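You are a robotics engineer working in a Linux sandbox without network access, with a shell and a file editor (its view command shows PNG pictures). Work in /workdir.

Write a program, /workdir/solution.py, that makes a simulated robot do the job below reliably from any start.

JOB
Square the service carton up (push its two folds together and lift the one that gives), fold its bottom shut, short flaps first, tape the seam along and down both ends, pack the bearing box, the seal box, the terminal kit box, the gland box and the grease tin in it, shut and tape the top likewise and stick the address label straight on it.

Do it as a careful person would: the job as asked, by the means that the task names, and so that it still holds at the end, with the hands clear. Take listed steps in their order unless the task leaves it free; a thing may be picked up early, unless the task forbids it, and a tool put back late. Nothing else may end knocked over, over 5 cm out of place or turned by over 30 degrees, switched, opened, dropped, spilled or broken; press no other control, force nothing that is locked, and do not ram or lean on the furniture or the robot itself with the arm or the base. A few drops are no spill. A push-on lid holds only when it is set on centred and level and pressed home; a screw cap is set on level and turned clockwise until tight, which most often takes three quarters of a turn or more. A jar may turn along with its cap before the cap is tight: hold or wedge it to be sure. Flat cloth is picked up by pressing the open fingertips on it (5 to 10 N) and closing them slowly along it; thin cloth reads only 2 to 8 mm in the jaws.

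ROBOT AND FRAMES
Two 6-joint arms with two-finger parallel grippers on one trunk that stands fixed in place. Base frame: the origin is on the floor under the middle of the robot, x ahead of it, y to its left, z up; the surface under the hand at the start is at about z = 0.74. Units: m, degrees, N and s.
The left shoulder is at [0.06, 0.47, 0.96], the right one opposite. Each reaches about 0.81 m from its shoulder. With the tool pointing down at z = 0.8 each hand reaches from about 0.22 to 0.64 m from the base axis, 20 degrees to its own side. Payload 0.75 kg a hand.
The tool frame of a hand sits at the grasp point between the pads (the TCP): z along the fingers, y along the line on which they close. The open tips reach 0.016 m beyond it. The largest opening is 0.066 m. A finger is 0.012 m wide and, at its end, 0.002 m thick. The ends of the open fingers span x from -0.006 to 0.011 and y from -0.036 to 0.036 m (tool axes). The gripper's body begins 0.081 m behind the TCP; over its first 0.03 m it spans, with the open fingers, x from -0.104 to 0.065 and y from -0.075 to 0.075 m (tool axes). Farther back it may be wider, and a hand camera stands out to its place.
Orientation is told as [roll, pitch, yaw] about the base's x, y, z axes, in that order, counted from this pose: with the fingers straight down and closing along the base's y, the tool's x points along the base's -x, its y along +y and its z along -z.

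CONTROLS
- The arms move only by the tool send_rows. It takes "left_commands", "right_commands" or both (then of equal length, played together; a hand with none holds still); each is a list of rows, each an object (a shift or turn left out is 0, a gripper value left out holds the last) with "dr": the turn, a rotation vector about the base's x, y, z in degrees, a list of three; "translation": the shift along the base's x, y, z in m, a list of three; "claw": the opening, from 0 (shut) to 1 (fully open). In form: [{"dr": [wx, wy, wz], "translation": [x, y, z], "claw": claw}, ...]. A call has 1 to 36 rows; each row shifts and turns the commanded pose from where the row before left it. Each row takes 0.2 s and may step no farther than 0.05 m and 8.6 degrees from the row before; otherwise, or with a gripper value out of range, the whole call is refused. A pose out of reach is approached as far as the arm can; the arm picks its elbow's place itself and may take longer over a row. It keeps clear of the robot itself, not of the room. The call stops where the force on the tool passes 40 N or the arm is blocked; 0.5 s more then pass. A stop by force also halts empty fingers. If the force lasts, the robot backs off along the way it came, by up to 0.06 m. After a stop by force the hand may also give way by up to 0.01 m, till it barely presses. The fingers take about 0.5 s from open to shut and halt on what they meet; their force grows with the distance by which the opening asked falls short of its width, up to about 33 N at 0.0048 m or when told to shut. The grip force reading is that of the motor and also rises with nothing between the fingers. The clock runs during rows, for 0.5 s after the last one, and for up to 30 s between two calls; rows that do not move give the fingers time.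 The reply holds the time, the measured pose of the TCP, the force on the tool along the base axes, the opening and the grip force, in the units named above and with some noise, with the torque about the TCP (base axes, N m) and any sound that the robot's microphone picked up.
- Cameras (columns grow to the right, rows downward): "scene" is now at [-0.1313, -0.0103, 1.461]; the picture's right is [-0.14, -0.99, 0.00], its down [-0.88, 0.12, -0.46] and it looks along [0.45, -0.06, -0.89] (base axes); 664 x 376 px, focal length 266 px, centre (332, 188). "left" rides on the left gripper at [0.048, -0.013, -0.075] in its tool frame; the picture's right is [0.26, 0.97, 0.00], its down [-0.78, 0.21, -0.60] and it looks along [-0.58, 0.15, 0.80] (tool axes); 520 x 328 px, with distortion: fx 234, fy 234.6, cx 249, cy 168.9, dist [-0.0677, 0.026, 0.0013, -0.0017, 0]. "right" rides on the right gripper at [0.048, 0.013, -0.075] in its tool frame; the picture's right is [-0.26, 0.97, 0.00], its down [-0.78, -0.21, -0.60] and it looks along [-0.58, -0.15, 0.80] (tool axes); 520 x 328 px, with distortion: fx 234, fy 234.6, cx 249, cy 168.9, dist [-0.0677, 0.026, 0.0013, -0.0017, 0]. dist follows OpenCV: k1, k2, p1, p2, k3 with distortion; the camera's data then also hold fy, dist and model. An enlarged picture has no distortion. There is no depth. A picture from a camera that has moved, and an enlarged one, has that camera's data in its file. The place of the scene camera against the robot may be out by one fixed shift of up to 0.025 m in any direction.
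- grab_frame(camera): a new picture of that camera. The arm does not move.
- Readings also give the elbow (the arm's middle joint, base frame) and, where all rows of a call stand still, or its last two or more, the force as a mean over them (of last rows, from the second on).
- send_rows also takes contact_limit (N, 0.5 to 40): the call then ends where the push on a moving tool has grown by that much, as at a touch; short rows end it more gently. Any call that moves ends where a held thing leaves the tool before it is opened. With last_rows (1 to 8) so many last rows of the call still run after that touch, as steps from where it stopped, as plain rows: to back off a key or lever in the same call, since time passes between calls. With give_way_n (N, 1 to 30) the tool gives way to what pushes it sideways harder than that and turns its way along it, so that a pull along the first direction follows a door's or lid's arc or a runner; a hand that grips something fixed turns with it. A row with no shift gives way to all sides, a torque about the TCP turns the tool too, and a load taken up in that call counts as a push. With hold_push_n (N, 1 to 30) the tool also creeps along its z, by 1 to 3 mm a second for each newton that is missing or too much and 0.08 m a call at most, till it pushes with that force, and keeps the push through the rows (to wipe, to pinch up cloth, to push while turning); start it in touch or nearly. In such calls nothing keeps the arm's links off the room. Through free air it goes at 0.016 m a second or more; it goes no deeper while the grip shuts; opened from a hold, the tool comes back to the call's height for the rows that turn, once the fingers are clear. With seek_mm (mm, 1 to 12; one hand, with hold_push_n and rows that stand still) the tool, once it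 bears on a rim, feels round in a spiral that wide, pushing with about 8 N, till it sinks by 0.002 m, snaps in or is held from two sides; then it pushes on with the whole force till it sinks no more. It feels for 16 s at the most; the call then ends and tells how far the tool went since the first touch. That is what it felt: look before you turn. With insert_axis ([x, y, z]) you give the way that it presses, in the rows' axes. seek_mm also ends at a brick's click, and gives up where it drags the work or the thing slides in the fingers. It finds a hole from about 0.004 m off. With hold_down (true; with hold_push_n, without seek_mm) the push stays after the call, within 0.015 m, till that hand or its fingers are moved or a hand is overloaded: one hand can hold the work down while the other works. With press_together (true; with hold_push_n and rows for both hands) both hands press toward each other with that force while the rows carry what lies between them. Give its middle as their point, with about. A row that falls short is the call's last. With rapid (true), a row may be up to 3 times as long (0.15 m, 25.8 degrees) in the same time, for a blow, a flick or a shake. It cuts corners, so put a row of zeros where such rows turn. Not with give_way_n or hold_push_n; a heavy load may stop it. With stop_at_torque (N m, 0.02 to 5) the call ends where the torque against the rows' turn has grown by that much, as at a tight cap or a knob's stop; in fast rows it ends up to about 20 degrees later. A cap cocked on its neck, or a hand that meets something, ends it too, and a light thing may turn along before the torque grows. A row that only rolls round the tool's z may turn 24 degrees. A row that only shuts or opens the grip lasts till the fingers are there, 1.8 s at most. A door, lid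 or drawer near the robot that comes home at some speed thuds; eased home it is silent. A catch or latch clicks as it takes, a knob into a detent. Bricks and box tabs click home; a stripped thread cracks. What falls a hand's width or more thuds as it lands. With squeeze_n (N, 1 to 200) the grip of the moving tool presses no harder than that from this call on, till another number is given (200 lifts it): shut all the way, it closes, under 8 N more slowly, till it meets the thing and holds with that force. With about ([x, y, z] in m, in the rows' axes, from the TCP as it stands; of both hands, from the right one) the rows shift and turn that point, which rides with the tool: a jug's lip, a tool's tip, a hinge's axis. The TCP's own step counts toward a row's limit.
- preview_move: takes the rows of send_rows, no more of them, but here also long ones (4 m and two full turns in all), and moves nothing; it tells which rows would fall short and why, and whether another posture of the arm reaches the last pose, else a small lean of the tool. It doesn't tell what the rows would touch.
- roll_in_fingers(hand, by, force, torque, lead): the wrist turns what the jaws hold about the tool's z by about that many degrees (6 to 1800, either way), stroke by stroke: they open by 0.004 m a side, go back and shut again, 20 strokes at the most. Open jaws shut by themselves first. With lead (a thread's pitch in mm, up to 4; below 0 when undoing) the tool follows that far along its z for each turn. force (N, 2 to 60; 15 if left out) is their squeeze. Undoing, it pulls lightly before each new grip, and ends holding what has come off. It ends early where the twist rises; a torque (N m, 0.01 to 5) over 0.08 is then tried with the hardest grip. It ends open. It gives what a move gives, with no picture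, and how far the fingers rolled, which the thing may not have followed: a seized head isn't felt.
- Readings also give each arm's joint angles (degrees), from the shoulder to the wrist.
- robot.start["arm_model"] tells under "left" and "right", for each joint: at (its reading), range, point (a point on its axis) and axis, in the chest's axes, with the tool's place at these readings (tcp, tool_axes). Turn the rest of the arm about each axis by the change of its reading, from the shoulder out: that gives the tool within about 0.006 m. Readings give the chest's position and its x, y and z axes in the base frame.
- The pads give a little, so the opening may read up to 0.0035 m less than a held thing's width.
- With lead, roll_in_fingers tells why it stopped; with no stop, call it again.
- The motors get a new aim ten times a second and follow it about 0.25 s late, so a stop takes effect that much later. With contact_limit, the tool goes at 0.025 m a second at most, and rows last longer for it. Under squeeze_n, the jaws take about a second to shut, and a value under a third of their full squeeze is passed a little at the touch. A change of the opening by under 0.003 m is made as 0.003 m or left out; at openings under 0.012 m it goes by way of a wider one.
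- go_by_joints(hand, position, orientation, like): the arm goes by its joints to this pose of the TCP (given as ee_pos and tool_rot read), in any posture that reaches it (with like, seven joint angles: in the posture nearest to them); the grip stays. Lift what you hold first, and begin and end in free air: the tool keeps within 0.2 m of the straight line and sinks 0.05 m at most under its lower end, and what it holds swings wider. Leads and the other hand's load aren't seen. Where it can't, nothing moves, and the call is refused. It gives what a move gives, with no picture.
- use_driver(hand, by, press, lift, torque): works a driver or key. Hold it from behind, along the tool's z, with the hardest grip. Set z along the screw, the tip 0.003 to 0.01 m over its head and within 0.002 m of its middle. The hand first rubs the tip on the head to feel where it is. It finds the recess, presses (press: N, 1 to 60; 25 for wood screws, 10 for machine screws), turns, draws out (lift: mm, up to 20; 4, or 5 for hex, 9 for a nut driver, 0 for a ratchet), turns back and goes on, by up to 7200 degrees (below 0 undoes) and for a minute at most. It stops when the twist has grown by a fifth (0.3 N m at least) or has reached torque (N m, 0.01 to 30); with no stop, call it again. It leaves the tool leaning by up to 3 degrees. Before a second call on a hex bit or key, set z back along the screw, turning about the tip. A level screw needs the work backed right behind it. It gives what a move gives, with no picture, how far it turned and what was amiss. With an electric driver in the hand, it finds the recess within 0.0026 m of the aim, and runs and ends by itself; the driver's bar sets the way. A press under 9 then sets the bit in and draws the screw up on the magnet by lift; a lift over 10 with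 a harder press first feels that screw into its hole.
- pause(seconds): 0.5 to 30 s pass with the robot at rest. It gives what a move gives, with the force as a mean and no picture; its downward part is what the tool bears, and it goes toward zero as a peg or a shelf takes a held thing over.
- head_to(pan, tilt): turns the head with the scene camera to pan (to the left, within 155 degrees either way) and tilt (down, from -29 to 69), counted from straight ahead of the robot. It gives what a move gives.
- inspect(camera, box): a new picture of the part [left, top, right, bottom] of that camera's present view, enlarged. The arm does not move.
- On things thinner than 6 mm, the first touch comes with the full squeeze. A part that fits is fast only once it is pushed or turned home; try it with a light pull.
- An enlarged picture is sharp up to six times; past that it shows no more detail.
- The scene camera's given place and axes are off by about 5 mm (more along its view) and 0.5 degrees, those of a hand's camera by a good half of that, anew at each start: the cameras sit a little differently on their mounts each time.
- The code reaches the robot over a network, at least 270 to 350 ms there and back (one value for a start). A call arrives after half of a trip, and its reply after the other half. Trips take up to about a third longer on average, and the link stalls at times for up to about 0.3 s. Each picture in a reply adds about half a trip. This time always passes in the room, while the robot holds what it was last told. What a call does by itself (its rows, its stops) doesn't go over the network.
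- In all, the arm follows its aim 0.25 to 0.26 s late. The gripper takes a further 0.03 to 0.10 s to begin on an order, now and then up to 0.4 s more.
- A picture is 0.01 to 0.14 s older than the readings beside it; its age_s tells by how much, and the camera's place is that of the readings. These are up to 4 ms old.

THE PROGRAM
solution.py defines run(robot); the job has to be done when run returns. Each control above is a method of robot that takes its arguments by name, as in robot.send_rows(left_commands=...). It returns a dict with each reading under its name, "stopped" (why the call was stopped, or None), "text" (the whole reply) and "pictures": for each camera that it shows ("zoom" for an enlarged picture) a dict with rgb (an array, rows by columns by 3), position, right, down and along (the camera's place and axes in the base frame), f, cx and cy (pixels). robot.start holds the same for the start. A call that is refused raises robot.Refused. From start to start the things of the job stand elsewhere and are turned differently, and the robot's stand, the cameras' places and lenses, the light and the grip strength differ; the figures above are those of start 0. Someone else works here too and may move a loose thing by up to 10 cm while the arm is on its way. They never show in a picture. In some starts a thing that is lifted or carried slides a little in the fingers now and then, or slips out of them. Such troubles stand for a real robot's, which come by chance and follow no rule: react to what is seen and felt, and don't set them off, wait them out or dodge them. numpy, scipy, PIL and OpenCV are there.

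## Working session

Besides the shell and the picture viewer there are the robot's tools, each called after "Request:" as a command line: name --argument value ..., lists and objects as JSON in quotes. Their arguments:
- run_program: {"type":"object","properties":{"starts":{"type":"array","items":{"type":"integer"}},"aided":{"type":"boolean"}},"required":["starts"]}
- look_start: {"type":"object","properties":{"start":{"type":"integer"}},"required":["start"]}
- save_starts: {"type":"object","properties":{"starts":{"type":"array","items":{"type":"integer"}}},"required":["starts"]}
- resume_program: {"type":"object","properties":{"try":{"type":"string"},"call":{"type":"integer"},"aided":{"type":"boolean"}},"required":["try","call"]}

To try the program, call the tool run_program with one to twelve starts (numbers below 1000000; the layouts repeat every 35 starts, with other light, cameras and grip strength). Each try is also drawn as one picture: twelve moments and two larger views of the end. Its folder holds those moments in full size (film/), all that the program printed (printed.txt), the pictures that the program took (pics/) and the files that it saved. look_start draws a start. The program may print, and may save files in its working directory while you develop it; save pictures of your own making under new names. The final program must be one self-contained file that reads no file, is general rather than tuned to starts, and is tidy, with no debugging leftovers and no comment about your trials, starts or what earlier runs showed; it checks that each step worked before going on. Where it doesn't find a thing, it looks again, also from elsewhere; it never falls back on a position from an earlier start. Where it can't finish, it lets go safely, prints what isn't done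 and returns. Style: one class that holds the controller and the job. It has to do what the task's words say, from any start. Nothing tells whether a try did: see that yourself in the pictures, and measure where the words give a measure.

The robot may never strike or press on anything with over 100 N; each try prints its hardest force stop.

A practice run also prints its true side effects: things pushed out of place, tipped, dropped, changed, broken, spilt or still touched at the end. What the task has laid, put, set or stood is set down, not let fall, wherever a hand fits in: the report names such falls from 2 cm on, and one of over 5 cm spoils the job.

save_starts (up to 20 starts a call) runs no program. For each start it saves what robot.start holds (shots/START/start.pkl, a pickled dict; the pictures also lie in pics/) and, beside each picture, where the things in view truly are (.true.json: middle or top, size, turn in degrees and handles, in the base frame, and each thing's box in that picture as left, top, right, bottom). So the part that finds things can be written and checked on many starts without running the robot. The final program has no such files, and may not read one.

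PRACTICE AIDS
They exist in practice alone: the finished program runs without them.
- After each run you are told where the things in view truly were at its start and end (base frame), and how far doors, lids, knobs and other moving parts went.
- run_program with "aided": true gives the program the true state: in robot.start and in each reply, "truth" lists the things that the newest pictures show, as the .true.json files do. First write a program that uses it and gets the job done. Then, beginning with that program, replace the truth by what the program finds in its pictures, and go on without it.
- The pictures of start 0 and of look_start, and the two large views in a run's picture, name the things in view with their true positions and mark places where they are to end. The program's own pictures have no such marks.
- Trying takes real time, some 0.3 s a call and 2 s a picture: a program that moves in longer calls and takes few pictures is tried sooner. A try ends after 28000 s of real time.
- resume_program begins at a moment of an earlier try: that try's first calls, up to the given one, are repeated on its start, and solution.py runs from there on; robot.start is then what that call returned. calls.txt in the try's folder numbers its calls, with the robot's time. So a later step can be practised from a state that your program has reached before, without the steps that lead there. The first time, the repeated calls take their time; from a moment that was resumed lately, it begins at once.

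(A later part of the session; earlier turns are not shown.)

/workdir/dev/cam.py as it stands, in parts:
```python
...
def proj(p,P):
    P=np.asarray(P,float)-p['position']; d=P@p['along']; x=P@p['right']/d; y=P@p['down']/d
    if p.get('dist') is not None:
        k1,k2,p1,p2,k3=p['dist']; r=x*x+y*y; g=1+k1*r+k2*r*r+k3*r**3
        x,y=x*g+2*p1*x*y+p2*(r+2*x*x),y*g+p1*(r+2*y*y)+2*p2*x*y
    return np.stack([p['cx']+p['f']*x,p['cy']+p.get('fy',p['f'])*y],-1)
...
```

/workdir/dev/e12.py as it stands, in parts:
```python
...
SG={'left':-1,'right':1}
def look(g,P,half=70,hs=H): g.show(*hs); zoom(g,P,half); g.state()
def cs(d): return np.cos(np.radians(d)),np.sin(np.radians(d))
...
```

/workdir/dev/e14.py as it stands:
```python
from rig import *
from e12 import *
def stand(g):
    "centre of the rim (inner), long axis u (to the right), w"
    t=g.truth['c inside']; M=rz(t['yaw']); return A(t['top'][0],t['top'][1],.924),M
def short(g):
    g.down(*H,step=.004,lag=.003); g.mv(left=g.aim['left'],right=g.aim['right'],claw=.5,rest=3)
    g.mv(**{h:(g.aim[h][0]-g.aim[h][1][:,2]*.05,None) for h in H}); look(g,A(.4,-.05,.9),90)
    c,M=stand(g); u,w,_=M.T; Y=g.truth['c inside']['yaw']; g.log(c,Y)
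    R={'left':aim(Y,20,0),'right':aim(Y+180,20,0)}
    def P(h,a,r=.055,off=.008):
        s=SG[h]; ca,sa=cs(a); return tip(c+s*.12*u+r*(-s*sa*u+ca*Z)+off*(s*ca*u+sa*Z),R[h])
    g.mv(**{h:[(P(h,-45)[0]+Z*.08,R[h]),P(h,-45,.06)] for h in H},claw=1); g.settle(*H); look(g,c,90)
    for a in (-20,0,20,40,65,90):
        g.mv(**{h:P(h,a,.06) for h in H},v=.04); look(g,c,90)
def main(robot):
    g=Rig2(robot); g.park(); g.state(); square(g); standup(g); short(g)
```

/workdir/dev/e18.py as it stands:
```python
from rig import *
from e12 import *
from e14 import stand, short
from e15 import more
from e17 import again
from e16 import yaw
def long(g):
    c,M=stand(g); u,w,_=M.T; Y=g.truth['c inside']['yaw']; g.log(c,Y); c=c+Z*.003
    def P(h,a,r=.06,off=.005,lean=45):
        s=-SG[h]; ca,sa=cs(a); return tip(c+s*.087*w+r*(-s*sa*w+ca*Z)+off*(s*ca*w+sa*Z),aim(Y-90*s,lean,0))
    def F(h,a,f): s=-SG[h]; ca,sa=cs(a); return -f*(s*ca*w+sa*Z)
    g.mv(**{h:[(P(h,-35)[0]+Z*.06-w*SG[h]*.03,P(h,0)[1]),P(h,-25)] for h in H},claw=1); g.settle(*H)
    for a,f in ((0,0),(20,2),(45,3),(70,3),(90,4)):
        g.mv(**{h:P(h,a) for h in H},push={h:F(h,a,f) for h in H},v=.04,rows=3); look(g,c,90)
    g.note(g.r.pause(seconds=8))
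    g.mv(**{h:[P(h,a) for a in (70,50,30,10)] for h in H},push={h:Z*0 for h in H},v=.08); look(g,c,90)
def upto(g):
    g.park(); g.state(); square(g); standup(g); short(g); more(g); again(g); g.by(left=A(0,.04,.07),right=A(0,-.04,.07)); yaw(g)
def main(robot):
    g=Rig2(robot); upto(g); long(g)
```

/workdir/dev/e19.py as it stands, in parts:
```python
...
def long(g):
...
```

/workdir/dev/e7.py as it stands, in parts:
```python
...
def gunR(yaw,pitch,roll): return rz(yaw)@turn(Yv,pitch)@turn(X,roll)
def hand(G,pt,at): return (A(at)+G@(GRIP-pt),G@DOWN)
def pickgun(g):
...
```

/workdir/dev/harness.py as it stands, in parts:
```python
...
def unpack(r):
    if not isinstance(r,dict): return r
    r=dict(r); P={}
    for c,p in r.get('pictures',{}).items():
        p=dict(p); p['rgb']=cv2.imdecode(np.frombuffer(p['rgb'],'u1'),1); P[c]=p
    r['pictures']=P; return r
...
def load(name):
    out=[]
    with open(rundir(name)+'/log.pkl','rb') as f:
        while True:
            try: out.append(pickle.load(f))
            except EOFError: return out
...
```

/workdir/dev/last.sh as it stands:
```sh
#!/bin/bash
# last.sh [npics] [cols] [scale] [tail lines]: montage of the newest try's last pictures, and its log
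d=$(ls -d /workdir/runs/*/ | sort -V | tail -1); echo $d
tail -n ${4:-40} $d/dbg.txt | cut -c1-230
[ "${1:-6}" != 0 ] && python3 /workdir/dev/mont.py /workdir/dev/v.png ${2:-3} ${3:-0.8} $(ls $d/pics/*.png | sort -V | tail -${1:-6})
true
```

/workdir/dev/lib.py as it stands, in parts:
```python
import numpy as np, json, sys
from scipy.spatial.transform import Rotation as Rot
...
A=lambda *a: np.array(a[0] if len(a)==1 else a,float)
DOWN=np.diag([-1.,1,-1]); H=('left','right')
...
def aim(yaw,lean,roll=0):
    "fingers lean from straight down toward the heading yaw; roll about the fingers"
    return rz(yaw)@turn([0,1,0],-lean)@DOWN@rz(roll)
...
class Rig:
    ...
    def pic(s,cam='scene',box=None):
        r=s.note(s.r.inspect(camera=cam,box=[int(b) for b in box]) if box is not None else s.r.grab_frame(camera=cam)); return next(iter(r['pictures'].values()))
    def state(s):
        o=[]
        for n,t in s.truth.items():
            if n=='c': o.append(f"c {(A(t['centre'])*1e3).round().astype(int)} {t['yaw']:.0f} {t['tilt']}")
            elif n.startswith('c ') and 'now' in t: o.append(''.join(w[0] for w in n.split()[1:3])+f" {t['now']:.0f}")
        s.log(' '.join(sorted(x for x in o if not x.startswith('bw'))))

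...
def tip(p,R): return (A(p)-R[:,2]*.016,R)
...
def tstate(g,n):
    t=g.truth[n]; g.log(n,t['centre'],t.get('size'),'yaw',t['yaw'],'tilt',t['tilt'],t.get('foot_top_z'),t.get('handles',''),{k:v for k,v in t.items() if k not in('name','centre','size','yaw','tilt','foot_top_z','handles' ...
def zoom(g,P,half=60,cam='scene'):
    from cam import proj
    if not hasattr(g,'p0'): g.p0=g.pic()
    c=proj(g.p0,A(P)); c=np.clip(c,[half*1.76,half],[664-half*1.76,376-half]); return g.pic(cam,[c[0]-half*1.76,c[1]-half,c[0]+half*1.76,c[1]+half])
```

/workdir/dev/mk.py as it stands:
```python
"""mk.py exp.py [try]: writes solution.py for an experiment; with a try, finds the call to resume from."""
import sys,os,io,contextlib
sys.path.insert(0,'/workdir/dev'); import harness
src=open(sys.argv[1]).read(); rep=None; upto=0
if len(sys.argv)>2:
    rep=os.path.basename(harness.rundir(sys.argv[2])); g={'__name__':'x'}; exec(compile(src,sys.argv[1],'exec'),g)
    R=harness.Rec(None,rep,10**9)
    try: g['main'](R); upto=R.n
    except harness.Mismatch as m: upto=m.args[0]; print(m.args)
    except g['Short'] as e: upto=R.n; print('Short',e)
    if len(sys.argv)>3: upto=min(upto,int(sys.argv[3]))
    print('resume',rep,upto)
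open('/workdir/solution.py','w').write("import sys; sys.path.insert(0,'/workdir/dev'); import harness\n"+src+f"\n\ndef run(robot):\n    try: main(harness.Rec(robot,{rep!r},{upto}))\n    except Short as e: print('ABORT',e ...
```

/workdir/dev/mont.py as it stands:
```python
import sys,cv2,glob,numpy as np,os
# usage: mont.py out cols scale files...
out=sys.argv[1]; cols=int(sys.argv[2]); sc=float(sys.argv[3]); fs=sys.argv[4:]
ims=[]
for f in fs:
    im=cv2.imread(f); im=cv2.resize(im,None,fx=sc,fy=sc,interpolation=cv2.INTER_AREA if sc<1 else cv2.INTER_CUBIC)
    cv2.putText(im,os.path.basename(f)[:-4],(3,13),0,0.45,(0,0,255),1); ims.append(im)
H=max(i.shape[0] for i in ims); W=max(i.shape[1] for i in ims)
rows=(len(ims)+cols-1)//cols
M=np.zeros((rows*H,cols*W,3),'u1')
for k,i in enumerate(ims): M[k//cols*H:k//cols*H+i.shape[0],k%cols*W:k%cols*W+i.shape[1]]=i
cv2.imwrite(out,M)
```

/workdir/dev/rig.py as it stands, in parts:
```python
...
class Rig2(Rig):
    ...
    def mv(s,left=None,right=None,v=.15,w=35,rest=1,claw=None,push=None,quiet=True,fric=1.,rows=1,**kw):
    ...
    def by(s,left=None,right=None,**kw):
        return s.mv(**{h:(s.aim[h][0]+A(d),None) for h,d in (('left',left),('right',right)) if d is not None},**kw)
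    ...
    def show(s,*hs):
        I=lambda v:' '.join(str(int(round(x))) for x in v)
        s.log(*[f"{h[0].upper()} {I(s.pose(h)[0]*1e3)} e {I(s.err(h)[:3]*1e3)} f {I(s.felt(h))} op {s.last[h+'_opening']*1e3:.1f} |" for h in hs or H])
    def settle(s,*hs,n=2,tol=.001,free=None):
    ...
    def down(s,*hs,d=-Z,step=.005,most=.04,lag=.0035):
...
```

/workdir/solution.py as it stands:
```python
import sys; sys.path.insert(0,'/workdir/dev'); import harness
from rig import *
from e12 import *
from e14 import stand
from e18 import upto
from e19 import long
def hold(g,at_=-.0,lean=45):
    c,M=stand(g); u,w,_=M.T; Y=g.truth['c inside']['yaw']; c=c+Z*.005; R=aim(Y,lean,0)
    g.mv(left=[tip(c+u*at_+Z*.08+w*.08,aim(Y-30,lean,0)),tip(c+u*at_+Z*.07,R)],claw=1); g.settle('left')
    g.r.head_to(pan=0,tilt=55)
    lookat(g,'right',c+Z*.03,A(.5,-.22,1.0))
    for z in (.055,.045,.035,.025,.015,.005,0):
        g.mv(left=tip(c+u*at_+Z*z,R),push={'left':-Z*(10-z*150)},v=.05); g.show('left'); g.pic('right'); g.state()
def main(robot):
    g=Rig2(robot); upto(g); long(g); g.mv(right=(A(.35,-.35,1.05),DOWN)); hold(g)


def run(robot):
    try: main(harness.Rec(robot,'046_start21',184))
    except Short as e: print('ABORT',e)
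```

Request:
resume_program --try "046_start21" --call 184 --aided true

```text
start 21: the program ran to its end; ended at 335 s after 15 calls; force stops 1, the hardest at 40 N; side effects: sp carton back bottom is still touched; sp carton front bottom is still touched; picture: runs/047_start21/film.png
truly, at the start (base frame, m): service carton middle [0.44, 0.035, 0.742], turned -90.0 degrees; bearing box middle [0.418, 0.226, 0.757], turned -71.0 degrees; service carton inside top [0.395, 0.035, 0.828], turned -90.0 degrees; seal box middle [0.474, 0.336, 0.752], turned 170.0 degrees; terminal kit box middle [0.316, 0.41, 0.758], turned 76.0 degrees; gland box middle [0.322, 0.205, 0.756], turned 61.0 degrees; grease tin middle [0.32, -0.32, 0.758], turned -90.0 degrees; address label middle [0.59, 0.28, 0.815], turned -90.0 degrees; service carton front bottom flap middle [0.346, 0.035, 0.742], turned to 0.0 degrees (shut 90.0, open 0.0); service carton left bottom flap middle [0.35, 0.07, 0.749], turned to 0.0 degrees (shut 90.0, open 0.0); service carton back bottom flap middle [0.346, -0.135, 0.752], turned to 0.0 degrees (shut 90.0, open 0.0); service carton left wall middle [0.44, 0.07, 0.749], turned to 2.0 degrees (shut 90.0, open 0.0); service carton back wall middle [0.44, -0.135, 0.752], turned to 178.0 degrees (shut 90.0, open 0.0); label feeder middle [0.616, 0.28, 0.777], turned -90.0 degrees; service carton left top flap middle [0.53, 0.07, 0.749], turned to 0.0 degrees (shut 90.0, open 0.0); service carton front top flap middle [0.534, 0.035, 0.742], turned to 0.0 degrees (shut 90.0, open 0.0)
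truly, at the end (base frame, m): service carton middle [0.403, -0.164, 0.876], turned -6.0 degrees; bearing box middle [0.415, 0.231, 0.757], turned -72.0 degrees; service carton inside top [0.411, -0.078, 0.921], turned -6.0 degrees; terminal kit box middle [0.316, 0.41, 0.758], turned 76.0 degrees; gland box middle [0.322, 0.207, 0.756], turned 63.0 degrees; grease tin middle [0.32, -0.32, 0.758], turned -90.0 degrees; address label middle [0.59, 0.28, 0.815], turned -90.0 degrees; service carton back bottom flap middle [0.418, -0.028, 0.95], turned to 58.2 degrees (shut 90.0, open 0.0); service carton front bottom flap middle [0.407, -0.122, 0.937], turned to 76.2 degrees (shut 90.0, open 0.0); service carton right bottom flap middle [0.491, -0.085, 0.921], turned to 92.4 degrees (shut 90.0, open 0.0); service carton left bottom flap middle [0.334, -0.071, 0.922], turned to 91.2 degrees (shut 90.0, open 0.0); service carton back wall middle [0.422, 0.008, 0.876], turned to 90.8 degrees (shut 90.0, open 0.0); service carton left wall middle [0.291, -0.066, 0.876], turned to 89.2 degrees (shut 90.0, open 0.0); service carton left top flap middle [0.291, -0.066, 0.787], turned to 0.0 degrees (shut 90.0, open 0.0); red tape gun middle [0.464, -0.386, 0.769], turned 10.0 degrees; leaflet middle [0.839, -0.07, 0.873], turned -90.0 degrees
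truly, parts that move: service carton front bottom flap turns from 90 (shut) to 0 (open) degrees: 0 at the start, 0 to 90.3 on the way, 76.2 at the end; service carton left bottom flap turns from 90 (shut) to 0 (open) degrees: 0 at the start, 0 to 91.3 on the way, 91.2 at the end; service carton back bottom flap turns from 90 (shut) to 0 (open) degrees: 0 at the start, 0 to 90.3 on the way, 58.2 at the end; service carton left wall turns from 90 (shut) to 0 (open) degrees: 2 at the start, 2 to 89.2 on the way, 89.2 at the end; service carton back wall turns from 90 (shut) to 0 (open) degrees: 178 at the start, 90.8 to 178 on the way, 90.8 at the end; service carton left top flap turns from 90 (shut) to 0 (open) degrees: 0 at the start, 0 to 0 on the way, 0 at the end; service carton front top flap turns from 90 (shut) to 0 (open) degrees: 0 at the start, -2.3 to 2.8 on the way, 2.8 at the end; service carton right bottom flap turns from 90 (shut) to 0 (open) degrees: 92.4 at the start, 92.4 to 92.4 on the way, 92.4 at the end
ABORT stopped
```

```bash
cd /workdir; dev/last.sh 7 4 0.9 15
```

```text
/workdir/runs/047_start21/
[179] L 413 79 1037 e 3 0 -1 f -1 0 0 op 65.9 | R 411 -199 1039 e 1 -2 1 f 1 2 -1 op 65.9 |
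[180] bb 49 bt 6 c [ 406 -140  876] -1 90 fb 48 ft -0 lb 91 lt 0 lw 88 rb 92 rt -0 rw 88
[187] L 397 -54 993 e 0 -1 -3 f 0 -1 -2 op 65.8 |
[188] bb 49 bt 2 c [ 406 -150  876] -1 90 fb 57 ft 2 lb 91 lt 0 lw 88 rb 92 rt -0 rw 88
[189] L 397 -52 984 e 0 0 -1 f 1 -2 -4 op 65.8 |
[190] bb 49 bt 2 c [ 407 -154  876] -1 90 fb 63 ft 3 lb 91 lt 0 lw 88 rb 92 rt -0 rw 88
[191] L 397 -52 968 e 0 1 -8 f 1 -1 -4 op 65.3 |
[192] bb 51 bt 2 c [ 407 -160  876] -1 90 fb 75 ft 3 lb 91 lt 0 lw 88 rb 92 rt -0 rw 88
[193] L 397 -53 963 e 0 0 -3 f 1 -1 -7 op 65.0 |
[194] bb 55 bt 2 c [ 403 -162  876] -4 90 fb 78 ft 3 lb 91 lt 0 lw 88 rb 92 rt -0 rw 88
[195] L 397 -54 962 e 0 -2 7 f 2 -3 -12 op 65.1 |
[196] bb 56 bt 2 c [ 403 -163  876] -4 90 fb 78 ft 3 lb 91 lt 0 lw 89 rb 92 rt -0 rw 89
[197] L 397 -55 962 e 0 -2 17 f 3 -4 -18 op 65.0 |
[198] bb 58 bt 2 c [ 403 -164  876] -4 90 fb 78 ft 3 lb 91 lt 0 lw 89 rb 92 rt -0 rw 89
[199] STOPPED stopped in row 2 (left hand): the force on the tool passed its limit at 40 N (the readings are from after the stop); the
```

View /workdir/dev/v.png

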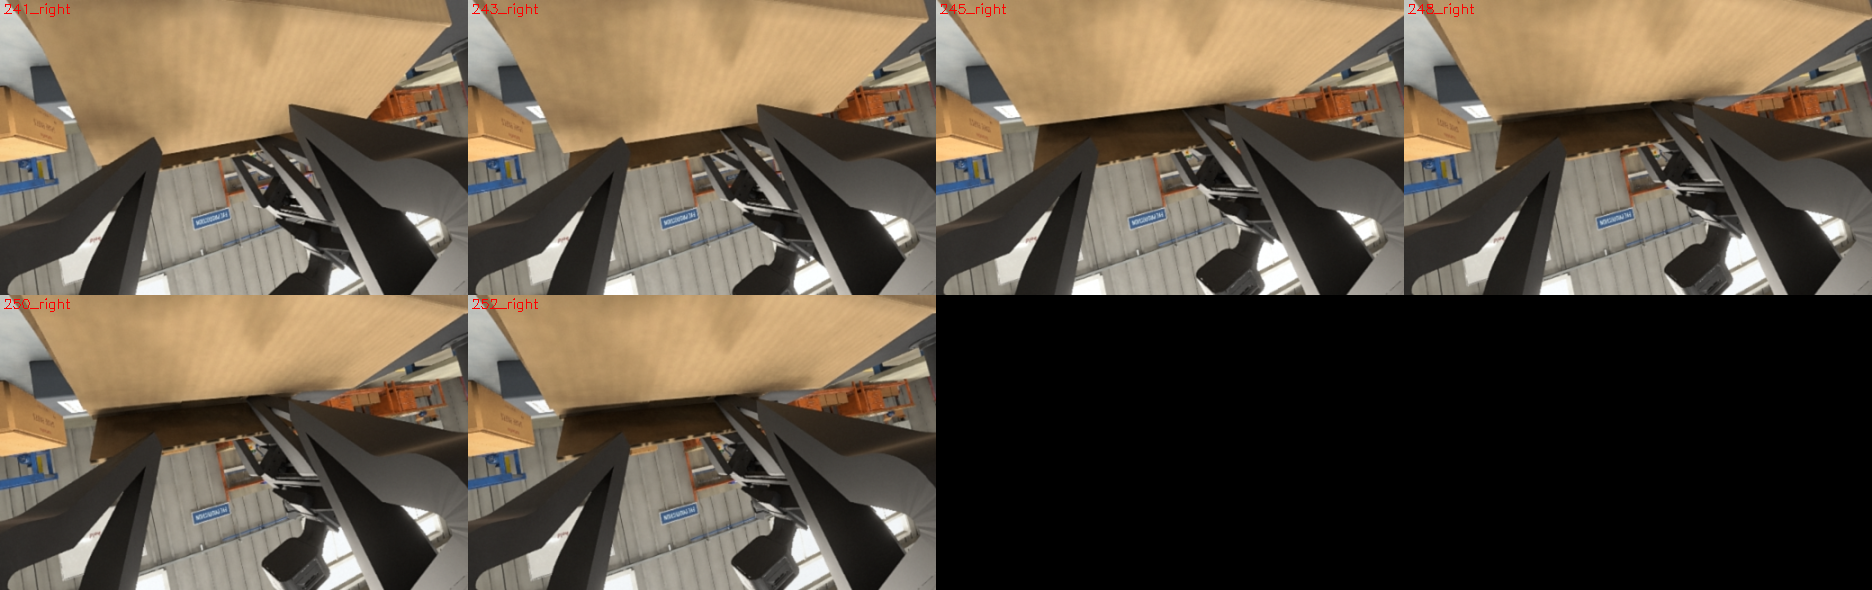

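```bash
cd /workdir
cat > dev/e20.py <<'E'
from rig import *
from e12 import *
from e14 import stand
from e18 import upto
from e19 import long
def hold(g,at_=-.03,lean=40):
    c,M=stand(g); u,w,_=M.T; Y=g.truth['c inside']['yaw']; c=c+Z*.003; R=aim(Y,lean,0)
    def P(h,a,r=.06,off=.008):
        s=-SG[h]; ca,sa=cs(a); p=c+s*.087*w+r*(-s*sa*w+ca*Z)+off*(s*ca*w+sa*Z)
        return tip(p+u*.07,aim(Y+90,45,0)) if h=='right' else tip(p+u*at_-w*.033,R)
    g.mv(left=[(P('left',0)[0]+Z*.03,aim(Y-30,lean,0)),P('left',45,off=.04)],right=[P('right',0,.1,.03),P('right',45,off=.02)],claw={'left':1,'right':.4}); g.settle(*H)
    g.mv(right=[P('right',a) for a in (45,60,75,90)],push={'right':-Z*6},v=.05); look(g,c,90)
    g.mv(left=[P('left',a) for a in (45,60,75,90)],push={'left':-Z*10},v=.05); look(g,c,90)
    g.mv(right=[P('right',90,off=.03),P('right',0,.1,.06)],push={'right':Z*0}); look(g,c,90)
def main(robot):
    g=Rig2(robot); upto(g); long(g); hold(g)
E
python3 dev/mk.py dev/e20.py 046
```

```text
(180, 'send_rows', 'send_rows')
resume 046_start21 180
```

Request:
resume_program --try "046_start21" --call 180 --aided true

```text
start 21: the program ran to its end; ended at 320 s after 9 calls; force stops 0; side effects: sp carton back bottom is still touched; sp carton front bottom is still touched; picture: runs/048_start21/film.png
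truly, at the start (base frame, m): service carton middle [0.44, 0.035, 0.742], turned -90.0 degrees; bearing box middle [0.418, 0.226, 0.757], turned -71.0 degrees; service carton inside top [0.395, 0.035, 0.828], turned -90.0 degrees; seal box middle [0.474, 0.336, 0.752], turned 170.0 degrees; terminal kit box middle [0.316, 0.41, 0.758], turned 76.0 degrees; gland box middle [0.322, 0.205, 0.756], turned 61.0 degrees; grease tin middle [0.32, -0.32, 0.758], turned -90.0 degrees; address label middle [0.59, 0.28, 0.815], turned -90.0 degrees; service carton front bottom flap middle [0.346, 0.035, 0.742], turned to 0.0 degrees (shut 90.0, open 0.0); service carton left bottom flap middle [0.35, 0.07, 0.749], turned to 0.0 degrees (shut 90.0, open 0.0); service carton back bottom flap middle [0.346, -0.135, 0.752], turned to 0.0 degrees (shut 90.0, open 0.0); service carton left wall middle [0.44, 0.07, 0.749], turned to 2.0 degrees (shut 90.0, open 0.0); service carton back wall middle [0.44, -0.135, 0.752], turned to 178.0 degrees (shut 90.0, open 0.0); label feeder middle [0.616, 0.28, 0.777], turned -90.0 degrees; service carton left top flap middle [0.53, 0.07, 0.749], turned to 0.0 degrees (shut 90.0, open 0.0); service carton front top flap middle [0.534, 0.035, 0.742], turned to 0.0 degrees (shut 90.0, open 0.0)
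truly, at the end (base frame, m): service carton middle [0.408, -0.141, 0.876], turned -1.0 degrees; bearing box middle [0.415, 0.231, 0.757], turned -72.0 degrees; service carton inside top [0.41, -0.054, 0.921], turned -1.0 degrees; terminal kit box middle [0.316, 0.41, 0.758], turned 76.0 degrees; gland box middle [0.322, 0.207, 0.756], turned 63.0 degrees; grease tin middle [0.32, -0.32, 0.758], turned -90.0 degrees; address label middle [0.59, 0.28, 0.815], turned -90.0 degrees; service carton left bottom flap middle [0.334, -0.054, 0.919], turned to 95.5 degrees (shut 90.0, open 0.0); service carton back bottom flap middle [0.416, -0.01, 0.928], turned to 89.1 degrees (shut 90.0, open 0.0); service carton front bottom flap middle [0.409, -0.097, 0.927], turned to 90.4 degrees (shut 90.0, open 0.0); service carton left wall middle [0.291, -0.052, 0.876], turned to 88.1 degrees (shut 90.0, open 0.0); service carton back wall middle [0.417, 0.033, 0.876], turned to 91.9 degrees (shut 90.0, open 0.0); service carton right bottom flap middle [0.491, -0.054, 0.921], turned to 92.4 degrees (shut 90.0, open 0.0); service carton right wall middle [0.534, -0.056, 0.876], turned to 88.1 degrees (shut 90.0, open 0.0); service carton left top flap middle [0.291, -0.052, 0.786], turned to 0.0 degrees (shut 90.0, open 0.0); service carton back top flap middle [0.417, 0.032, 0.783], turned to 1.5 degrees (shut 90.0, open 0.0)
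truly, parts that move: service carton front bottom flap turns from 90 (shut) to 0 (open) degrees: 0 at the start, 0 to 90.5 on the way, 90.4 at the end; service carton left bottom flap turns from 90 (shut) to 0 (open) degrees: 0 at the start, 0 to 95.5 on the way, 95.5 at the end; service carton back bottom flap turns from 90 (shut) to 0 (open) degrees: 0 at the start, 0 to 90.3 on the way, 89.1 at the end; service carton left wall turns from 90 (shut) to 0 (open) degrees: 2 at the start, 2 to 88.1 on the way, 88.1 at the end; service carton back wall turns from 90 (shut) to 0 (open) degrees: 178 at the start, 91.9 to 178 on the way, 91.9 at the end; service carton left top flap turns from 90 (shut) to 0 (open) degrees: 0 at the start, 0 to 0 on the way, 0 at the end; service carton front top flap turns from 90 (shut) to 0 (open) degrees: 0 at the start, -2.3 to 1.1 on the way, -0.3 at the end; service carton right bottom flap turns from 90 (shut) to 0 (open) degrees: 92.4 at the start, 92.4 to 92.4 on the way, 92.4 at the end
```

```bash
cd /workdir; dev/last.sh 3 3 0.9 7
```

```text
/workdir/runs/048_start21/
[180] bb 49 bt 6 c [ 406 -140  876] -1 90 fb 48 ft -0 lb 91 lt 0 lw 88 rb 92 rt -0 rw 88
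[184] L 368 -11 1008 e -1 2 -2 f 1 -1 -1 op 65.9 | R 480 -96 951 e 3 -3 5 f 1 2 -9 op 26.2 |
[185] bb 49 bt 6 c [ 407 -130  876] -2 90 fb 90 ft -0 lb 91 lt 0 lw 88 rb 92 rt -0 rw 88
[186] L 370 -52 950 e 2 6 3 f 1 -4 -12 op 65.1 | R 483 -99 951 e 6 -7 5 f 1 4 -9 op 26.6 |
[187] bb 88 bt 6 c [ 408 -135  876] -1 90 fb 90 ft -0 lb 96 lt 0 lw 88 rb 92 rt -0 rw 88
[188] L 369 -57 950 e 1 1 3 f 0 0 -11 op 65.3 | R 475 -213 1036 e 0 0 -2 f -1 -1 2 op 25.9 |
[189] bb 89 bt 6 c [ 408 -141  876] -1 90 fb 90 ft -0 lb 96 lt 0 lw 88 rb 92 rt -0 rw 88
```

View /workdir/dev/v.png

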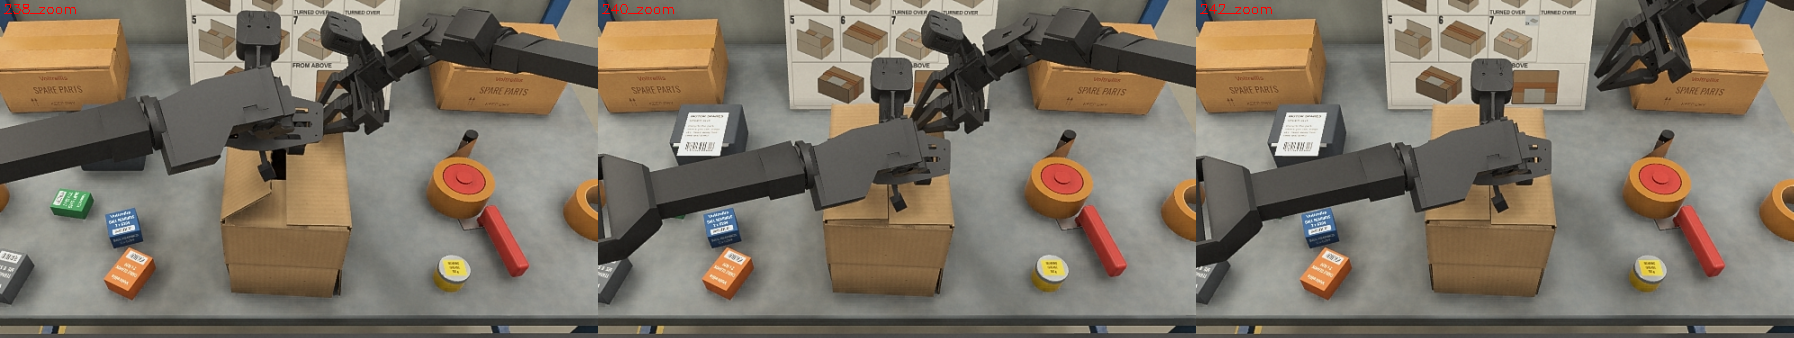

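```bash
cd /workdir
python3 - <<'E'
import sys,json,glob; sys.path.insert(0,'dev'); import harness
L=harness.load('047')
seen=set()
for e in L[::-1]:
    for t in e[2].get('truth',[]) or []:
        if t['name'] not in seen and 'carton' not in t['name']: seen.add(t['name']); print(t)
for n in range(25):
    try: T=json.load(open(glob.glob(f'shots/{n}/pics/000_scene.true.json')[0]))
    except Exception as x: continue
    T=T if isinstance(T,list) else T.get('things',T)
    D={t['name']:t for t in T}
    print(n,D.get('service carton',{}).get('centre'),D.get('service carton',{}).get('yaw'),D.get('leaflet',{}).get('centre'),D.get('red tape gun',{}).get('centre'),D.get('red tape gun',{}).get('yaw'))
E
```

```text
{'name': 'bearing box', 'centre': [0.415, 0.231, 0.757], 'size': [0.052, 0.052, 0.034], 'yaw': -72.0, 'tilt': 0, 'foot_top_z': [0.74, 0.774]}
{'name': 'seal box', 'centre': [0.474, 0.336, 0.752], 'size': [0.045, 0.06, 0.024], 'yaw': 170.0, 'tilt': 0, 'foot_top_z': [0.74, 0.764]}
{'name': 'terminal kit box', 'centre': [0.316, 0.41, 0.758], 'size': [0.05, 0.078, 0.036], 'yaw': 76.0, 'tilt': 0, 'foot_top_z': [0.74, 0.776]}
{'name': 'gland box', 'centre': [0.322, 0.207, 0.756], 'size': [0.048, 0.07, 0.032], 'yaw': 63.0, 'tilt': 0, 'foot_top_z': [0.74, 0.772]}
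{'name': 'grease tin', 'centre': [0.32, -0.32, 0.758], 'size': [0.051, 0.051, 0.037], 'yaw': -90.0, 'tilt': 0, 'foot_top_z': [0.74, 0.777]}
{'name': 'address label', 'centre': [0.59, 0.28, 0.815], 'size': [0.076, 0.114, 0.0], 'yaw': -90.0, 'tilt': 0, 'foot_top_z': [0.814, 0.816]}
{'name': 'label feeder', 'centre': [0.616, 0.28, 0.777], 'size': [0.12, 0.118, 0.075], 'yaw': -90.0, 'tilt': 0, 'foot_top_z': [0.74, 0.815]}
{'name': 'red tape gun', 'centre': [0.464, -0.386, 0.769], 'size': [0.307, 0.125, 0.058], 'yaw': 10.0, 'tilt': 0, 'foot_top_z': [0.74, 0.798], 'handles': [[0.375, -0.419, 0.769]]}
{'name': 'parcel tape roll', 'centre': [0.45, -0.615, 0.764], 'size': [0.108, 0.108, 0.048], 'yaw': -90.0, 'tilt': 0, 'foot_top_z': [0.74, 0.788]}
0 None None None None None
1 [0.436, -0.015, 0.742] -88.0 None None None
2 None None None None None
3 [0.383, -0.044, 0.742] -78.0 None None None
4 [0.403, 0.017, 0.742] -98.0 None None None
5 [0.438, -0.051, 0.742] -90.0 None None None
6 [0.417, -0.001, 0.742] -99.0 None None None
7 [0.382, -0.019, 0.742] -77.0 None None None
8 [0.36, 0.01, 0.742] -90.0 None None None
9 [0.416, 0.115, 0.742] -93.0 None None None
10 None None None None None
11 [0.34, -0.015, 0.742] -90.0 None None None
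12 [0.446, 0.031, 0.742] -102.0 None None None
13 [0.406, -0.011, 0.742] -78.0 None None None
14 [0.49, -0.065, 0.742] -90.0 None None None
15 [0.42, 0.103, 0.742] -98.0 None None None
16 [0.49, -0.065, 0.742] -90.0 None None None
17 None None None None None
18 [0.387, 0.022, 0.742] -74.0 None None None
19 None None None None None
20 [0.355, -0.041, 0.742] -84.0 None None None
21 [0.44, 0.035, 0.742] -90.0 None None None
22 [0.468, 0.151, 0.742] -101.0 None None None
23 [0.39, 0.035, 0.742] -90.0 None None None
24 [0.44, 0.035, 0.742] -90.0 None None None
```

```bash
cd /workdir; cat dev/cam.py; python3 - <<'E'
import sys,json,glob; sys.path.insert(0,'dev'); import harness
from cam import *
import cv2
L=harness.load('047')
for e in L:
    if e[0]=='grab_frame': p=harness.unpack(e[2])['pictures']['scene']; break
im=cv2.resize(p['rgb'][:,:,::-1],None,fx=2.5,fy=2.5,interpolation=cv2.INTER_CUBIC)
for x in np.arange(.2,.95,.1):
    for y in np.arange(-.6,.7,.2):
        c=proj(p,np.array([x,y,.74]))*2.5; cv2.circle(im,(int(c[0]),int(c[1])),2,(0,0,255),-1)
        if abs(y+.2)<.01: cv2.putText(im,'%.1f'%x,(int(c[0]),int(c[1])),0,.5,(255,0,0))
c=proj(p,np.array([.839,-.07,.873]))*2.5; cv2.circle(im,(int(c[0]),int(c[1])),4,(0,255,0),-1)
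cv2.imwrite('dev/v.png',im[:700,200:1500])
E
```

```text
import numpy as np,cv2,json
def loadpic(f):
    p={k:(np.array(v) if isinstance(v,list) else v) for k,v in json.load(open(f[:-4]+'.json')).items()}; p['rgb']=cv2.imread(f)[:,:,::-1].copy(); return p
def proj(p,P):
    P=np.asarray(P,float)-p['position']; d=P@p['along']; x=P@p['right']/d; y=P@p['down']/d
    if p.get('dist') is not None:
        k1,k2,p1,p2,k3=p['dist']; r=x*x+y*y; g=1+k1*r+k2*r*r+k3*r**3
        x,y=x*g+2*p1*x*y+p2*(r+2*x*x),y*g+p1*(r+2*y*y)+2*p2*x*y
    return np.stack([p['cx']+p['f']*x,p['cy']+p.get('fy',p['f'])*y],-1)
def ray(p,uv):
    K=np.array([[p['f'],0,p['cx']],[0,p.get('fy',p['f']),p['cy']],[0,0,1.]])
    x=cv2.undistortPoints(np.array(uv,float).reshape(-1,1,2),K,np.array(p['dist'],float) if p.get('dist') is not None else None).reshape(-1,2)
    return (x[:,:1]*p['right']+x[:,1:]*p['down']+p['along']).squeeze()
def onz(p,uv,z):
    d=ray(p,uv); return p['position']+d*((z-p['position'][2])/d[...,2])[...,None]
def top(p,c,yaw,z,sx,sy,res,grid=0.02):
    u=np.arange(-sx,sx,res); v=np.arange(sy,-sy,-res); U,V=np.meshgrid(u,v); a=np.radians(yaw)
    P=np.stack([c[0]+U*np.cos(a)-V*np.sin(a),c[1]+U*np.sin(a)+V*np.cos(a),np.full_like(U,z)],-1)
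    m=proj(p,P).astype('f4'); im=cv2.remap(p['rgb'],m[...,0],m[...,1],cv2.INTER_CUBIC)[:,:,::-1].copy()
    if grid:
        o=im.copy()
        for g in np.arange(-20,21)*grid:
            x=int(round((g+sx)/res)); y=int(round((sy-g)/res))
            cv2.line(o,(x,0),(x,im.shape[0]),(255,255,0),1); cv2.line(o,(0,y),(im.shape[1],y),(255,255,0),1)
            cv2.putText(im,'%d'%round(g*1e3),(x,10),0,.35,(0,0,255)); cv2.putText(im,'%d'%round(g*1e3),(0,y),0,.35,(0,0,255))
        im=cv2.addWeighted(im,.8,o,.2,0)
    return im
```

View /workdir/dev/v.png

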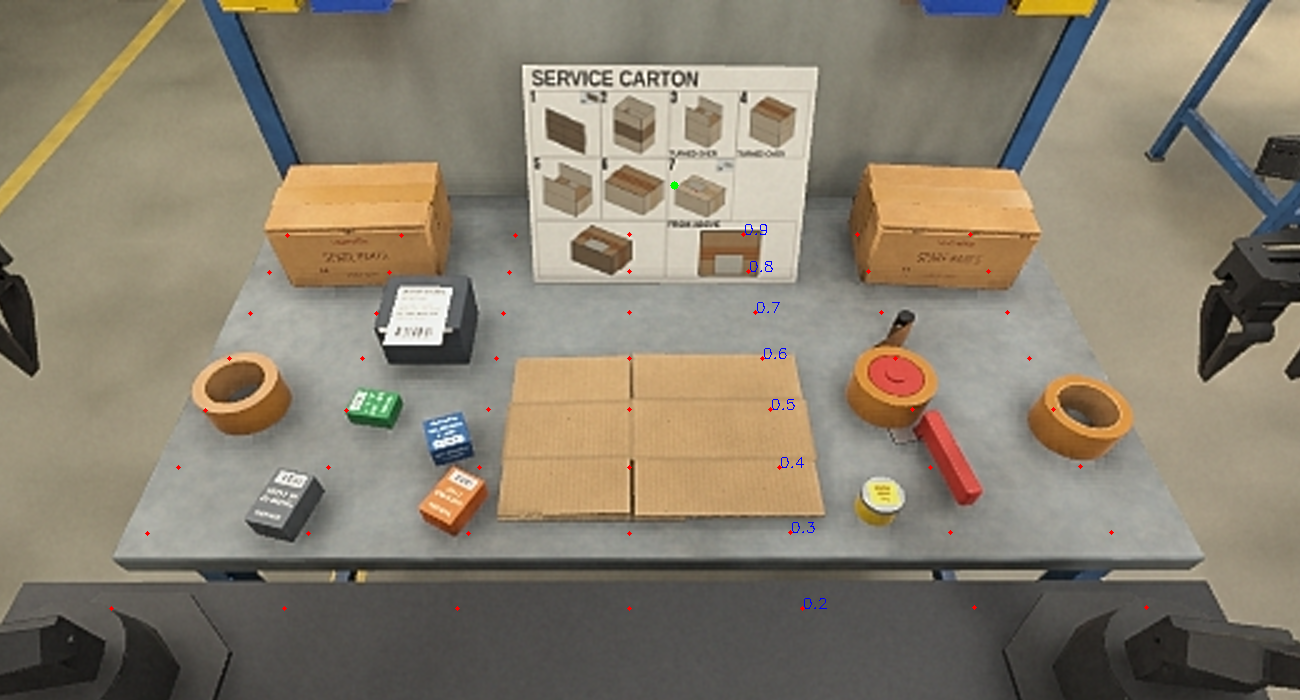

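```bash
cd /workdir
cat > dev/e21.py <<'E'
from rig import *
from e12 import *
from e14 import stand
from e18 import upto
from e19 import long
from e20 import hold
from e7 import pickgun,gunR,hand,ROLLER
def shut(g):
    upto(g); long(g); hold(g); g.c,g.M=stand(g); g.Y=g.truth['c inside']['yaw']
    g.mv(right=(A(.3,-.45,1.05),DOWN)); g.pic(); pickgun(g)
def tape(g):
    c,M,Y=g.c,g.M,g.Y; u,w,_=M.T; c=c+Z*.005
    P=lambda a,z,p=90:hand(gunR(Y,p,90),ROLLER,c+u*a+Z*z)
    def see(): g.show(); g.pic('left'); g.pic('right'); zoom(g,c+u*.1,60); g.state(); tstate(g,'red tape gun')
    g.mv(right=[(g.aim['right'][0]+Z*.1,None),(P(.17,.03)[0]-w*.15,P(0,0)[1]),P(.17,.03),P(.16,-.055)]); g.settle('right'); see()
    g.down('right',d=-u,step=.004,lag=.004); g.mv(push={'right':-u*5},rows=3,rest=3); see()
    g.by(right=Z*.03,v=.03); see()
    g.by(right=Z*.025,v=.03); see()
    g.mv(right=[P(.132,.008),P(.124,.014),P(.10,.012)],push={'right':-Z*5},v=.03); see()
    g.by(right=-u*.04,v=.03); see()
def main(robot):
    g=Rig2(robot); shut(g); tape(g)
E
python3 dev/mk.py dev/e21.py 048
```

```text
(189, 'end of log')
resume 048_start21 189
```

Request:
resume_program --try "048_start21" --call 189 --aided true

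```text
start 21: the program ran to its end; ended at 349 s after 15 calls; force stops 0; side effects: sp carton back bottom is still touched; sp carton front bottom is still touched; sp gun is still touched; picture: runs/049_start21/film.png
truly, at the start (base frame, m): service carton middle [0.44, 0.035, 0.742], turned -90.0 degrees; bearing box middle [0.418, 0.226, 0.757], turned -71.0 degrees; service carton inside top [0.395, 0.035, 0.828], turned -90.0 degrees; seal box middle [0.474, 0.336, 0.752], turned 170.0 degrees; terminal kit box middle [0.316, 0.41, 0.758], turned 76.0 degrees; gland box middle [0.322, 0.205, 0.756], turned 61.0 degrees; grease tin middle [0.32, -0.32, 0.758], turned -90.0 degrees; address label middle [0.59, 0.28, 0.815], turned -90.0 degrees; service carton front bottom flap middle [0.346, 0.035, 0.742], turned to 0.0 degrees (shut 90.0, open 0.0); service carton left bottom flap middle [0.35, 0.07, 0.749], turned to 0.0 degrees (shut 90.0, open 0.0); service carton back bottom flap middle [0.346, -0.135, 0.752], turned to 0.0 degrees (shut 90.0, open 0.0); service carton left wall middle [0.44, 0.07, 0.749], turned to 2.0 degrees (shut 90.0, open 0.0); service carton back wall middle [0.44, -0.135, 0.752], turned to 178.0 degrees (shut 90.0, open 0.0); label feeder middle [0.616, 0.28, 0.777], turned -90.0 degrees; service carton left top flap middle [0.53, 0.07, 0.749], turned to 0.0 degrees (shut 90.0, open 0.0); service carton front top flap middle [0.534, 0.035, 0.742], turned to 0.0 degrees (shut 90.0, open 0.0)
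truly, at the end (base frame, m): service carton middle [0.408, -0.141, 0.876], turned -1.0 degrees; bearing box middle [0.415, 0.231, 0.757], turned -72.0 degrees; terminal kit box middle [0.316, 0.41, 0.758], turned 76.0 degrees; gland box middle [0.322, 0.207, 0.756], turned 63.0 degrees; grease tin middle [0.32, -0.32, 0.758], turned -90.0 degrees; address label middle [0.59, 0.28, 0.815], turned -90.0 degrees; service carton left bottom flap middle [0.334, -0.054, 0.919], turned to 95.5 degrees (shut 90.0, open 0.0); service carton back bottom flap middle [0.416, -0.011, 0.928], turned to 89.0 degrees (shut 90.0, open 0.0); service carton front bottom flap middle [0.409, -0.098, 0.927], turned to 90.4 degrees (shut 90.0, open 0.0); red tape gun middle [0.548, -0.425, 0.938], turned -9.0 degrees; service carton left wall middle [0.291, -0.052, 0.876], turned to 88.1 degrees (shut 90.0, open 0.0); service carton back wall middle [0.417, 0.032, 0.876], turned to 91.9 degrees (shut 90.0, open 0.0); service carton right bottom flap middle [0.491, -0.055, 0.921], turned to 92.3 degrees (shut 90.0, open 0.0); service carton left top flap middle [0.291, -0.052, 0.786], turned to 0.0 degrees (shut 90.0, open 0.0); service carton front top flap middle [0.408, -0.14, 0.783], turned to 1.1 degrees (shut 90.0, open 0.0); parcel tape roll middle [0.45, -0.615, 0.764], turned -90.0 degrees
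truly, parts that move: service carton front bottom flap turns from 90 (shut) to 0 (open) degrees: 0 at the start, 0 to 90.5 on the way, 90.4 at the end; service carton left bottom flap turns from 90 (shut) to 0 (open) degrees: 0 at the start, 0 to 95.5 on the way, 95.5 at the end; service carton back bottom flap turns from 90 (shut) to 0 (open) degrees: 0 at the start, 0 to 89.1 on the way, 89 at the end; service carton left wall turns from 90 (shut) to 0 (open) degrees: 2 at the start, 2 to 88.1 on the way, 88.1 at the end; service carton back wall turns from 90 (shut) to 0 (open) degrees: 178 at the start, 91.9 to 178 on the way, 91.9 at the end; service carton left top flap turns from 90 (shut) to 0 (open) degrees: 0 at the start, 0 to 0 on the way, 0 at the end; service carton front top flap turns from 90 (shut) to 0 (open) degrees: 0 at the start, 0 to 1.1 on the way, 1.1 at the end; service carton right bottom flap turns from 90 (shut) to 0 (open) degrees: 92.4 at the start, 92.3 to 92.4 on the way, 92.3 at the end
/workdir/dev/rig.py:40: UserWarning: Gimbal lock detected. Setting third angle to zero since it is not possible to uniquely determine all angles.
  q=s.joints(h,P); way=np.clip(way+(q-q0)/.04,-1,1); q0=q; f=f0+(f1-f0)*(i+1)/N
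ABORT right [ 0.6135 -0.0866  1.144 ] [91. 90.  0.] None
```

```bash
cd /workdir; dev/last.sh 18 6 0.6 26
```

```text
/workdir/runs/049_start21/
[170] bb 50 bt -0 c [ 410 -144  879] -1 91 fb 13 ft 1 lb 91 lt 0 lw 88 rb 92 rt -0 rw 88
[171] L 415 45 924 e 5 2 -3 f -2 -4 2 op 65.9 | R 415 -134 993 e 5 -7 -4 f -1 7 -2 op 65.9 |
[172] bb 50 bt 1 c [ 410 -142  879] -1 91 fb 26 ft 1 lb 91 lt 0 lw 88 rb 92 rt -0 rw 88
[173] L 415 45 924 e 5 3 -3 f -2 -3 1 op 65.9 | R 415 -118 980 e 5 -9 -4 f 1 8 -4 op 65.9 |
[174] bb 50 bt 3 c [ 409 -141  876] -1 90 fb 48 ft 1 lb 91 lt 0 lw 88 rb 92 rt -0 rw 88
[175] L 416 46 923 e 6 4 -3 f -2 -2 2 op 65.9 | R 416 -106 960 e 6 -9 -4 f 1 6 -4 op 65.9 |
[176] bb 50 bt 3 c [ 409 -140  876] -1 90 fb 78 ft 1 lb 91 lt 0 lw 88 rb 92 rt -0 rw 88
[177] L 420 50 923 e 10 8 -3 f -2 -2 1 op 65.9 | R 417 -99 951 e 7 -7 9 f 3 8 -12 op 65.9 |
[178] bb 50 bt 6 c [ 409 -136  876] -1 90 fb 90 ft 1 lb 91 lt 0 lw 88 rb 92 rt -0 rw 88
[179] L 413 79 1037 e 3 0 -1 f -1 0 0 op 65.9 | R 411 -199 1039 e 1 -2 1 f 1 2 -1 op 65.9 |
[180] bb 49 bt 6 c [ 406 -140  876] -1 90 fb 48 ft -0 lb 91 lt 0 lw 88 rb 92 rt -0 rw 88
[184] L 368 -11 1008 e -1 2 -2 f 1 -1 -1 op 65.9 | R 480 -96 951 e 3 -3 5 f 1 2 -9 op 26.2 |
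[185] bb 49 bt 6 c [ 407 -130  876] -2 90 fb 90 ft -0 lb 91 lt 0 lw 88 rb 92 rt -0 rw 88
[186] L 370 -52 950 e 2 6 3 f 1 -4 -12 op 65.1 | R 483 -99 951 e 6 -7 5 f 1 4 -9 op 26.6 |
[187] bb 88 bt 6 c [ 408 -135  876] -1 90 fb 90 ft -0 lb 96 lt 0 lw 88 rb 92 rt -0 rw 88
[188] L 369 -57 950 e 1 1 3 f 0 0 -11 op 65.3 | R 475 -213 1036 e 0 0 -2 f -1 -1 2 op 25.9 |
[189] bb 89 bt 6 c [ 408 -141  876] -1 90 fb 90 ft -0 lb 96 lt 0 lw 88 rb 92 rt -0 rw 88
[198] grip right 0 0.0219 32.8 None
[198] R 424 -411 768 e -1 0 0 f 2 1 -3 op 21.9 |
[199] R 452 -405 846 e 0 1 2 f 1 0 -2 op 21.8 |
[200] red tape gun [0.491, -0.389, 0.837] [0.307, 0.125, 0.058] yaw 3.0 tilt 38 [0.732, 0.941] [[0.4, -0.408, 0.858]] {}
[201] R 493 -416 898 e 0 2 6 f 1 -1 -2 op 21.8 |
[202] red tape gun [0.53, -0.409, 0.878] [0.307, 0.125, 0.058] yaw -5.0 tilt 74 [0.731, 1.024] [[0.445, -0.407, 0.92]] {}
[203] R 514 -426 966 e 3 0 0 f 0 0 -2 op 21.8 |
[204] red tape gun [0.548, -0.425, 0.938] [0.307, 0.125, 0.058] yaw -9.0 tilt 88 [0.781, 1.094] [[0.473, -0.413, 0.995]] {}
[204] want [ 0.5552 -0.434   0.9464]
```

View /workdir/dev/v.png

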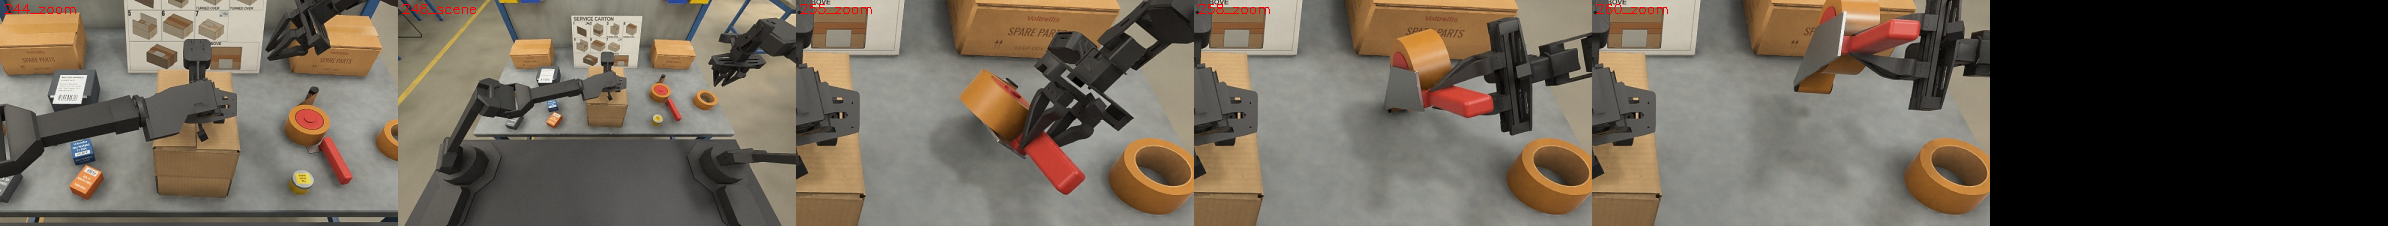

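```bash
cd /workdir; sed -i 's/^import numpy as np, json, sys/import numpy as np, json, sys, warnings; warnings.simplefilter("ignore")/' dev/lib.py
python3 - <<'E'
s=open('dev/e21.py').read()
s=s.replace("[(g.aim['right'][0]+Z*.1,None),(P(.17,.03)[0]-w*.15,P(0,0)[1]),P(.17,.03),P(.16,-.055)]","[(P(.165,-.055)[0]-w*.2,P(0,0)[1]),P(.165,-.055)]").replace("p=90:","p=86:")
open('dev/e21.py','w').write(s)
E
cat > dev/last.sh <<'E'
#!/bin/bash
# last.sh [npics] [cols] [scale] [lines]: montage of the newest try's last pictures, and its log since the resume point
d=$(ls -d /workdir/runs/*/ | sort -V | tail -1); echo $d
n=$(grep -o 'harness.Rec(robot,[^)]*)' $d/solution.py | sed 's/.*,//; s/)//'); n=${n:-0}
awk -v n=$n '{k=$1; gsub(/[^0-9]/,"",k); if (k+0>n) print}' $d/dbg.txt | tail -n ${4:-40} | cut -c1-230
[ "${1:-6}" != 0 ] && python3 /workdir/dev/mont.py /workdir/dev/v.png ${2:-3} ${3:-0.8} $(ls $d/pics/*.png | sort -V | tail -${1:-6})
true
E
python3 dev/mk.py dev/e21.py 049
```

```text
(204, 'end of log')
resume 049_start21 204
```

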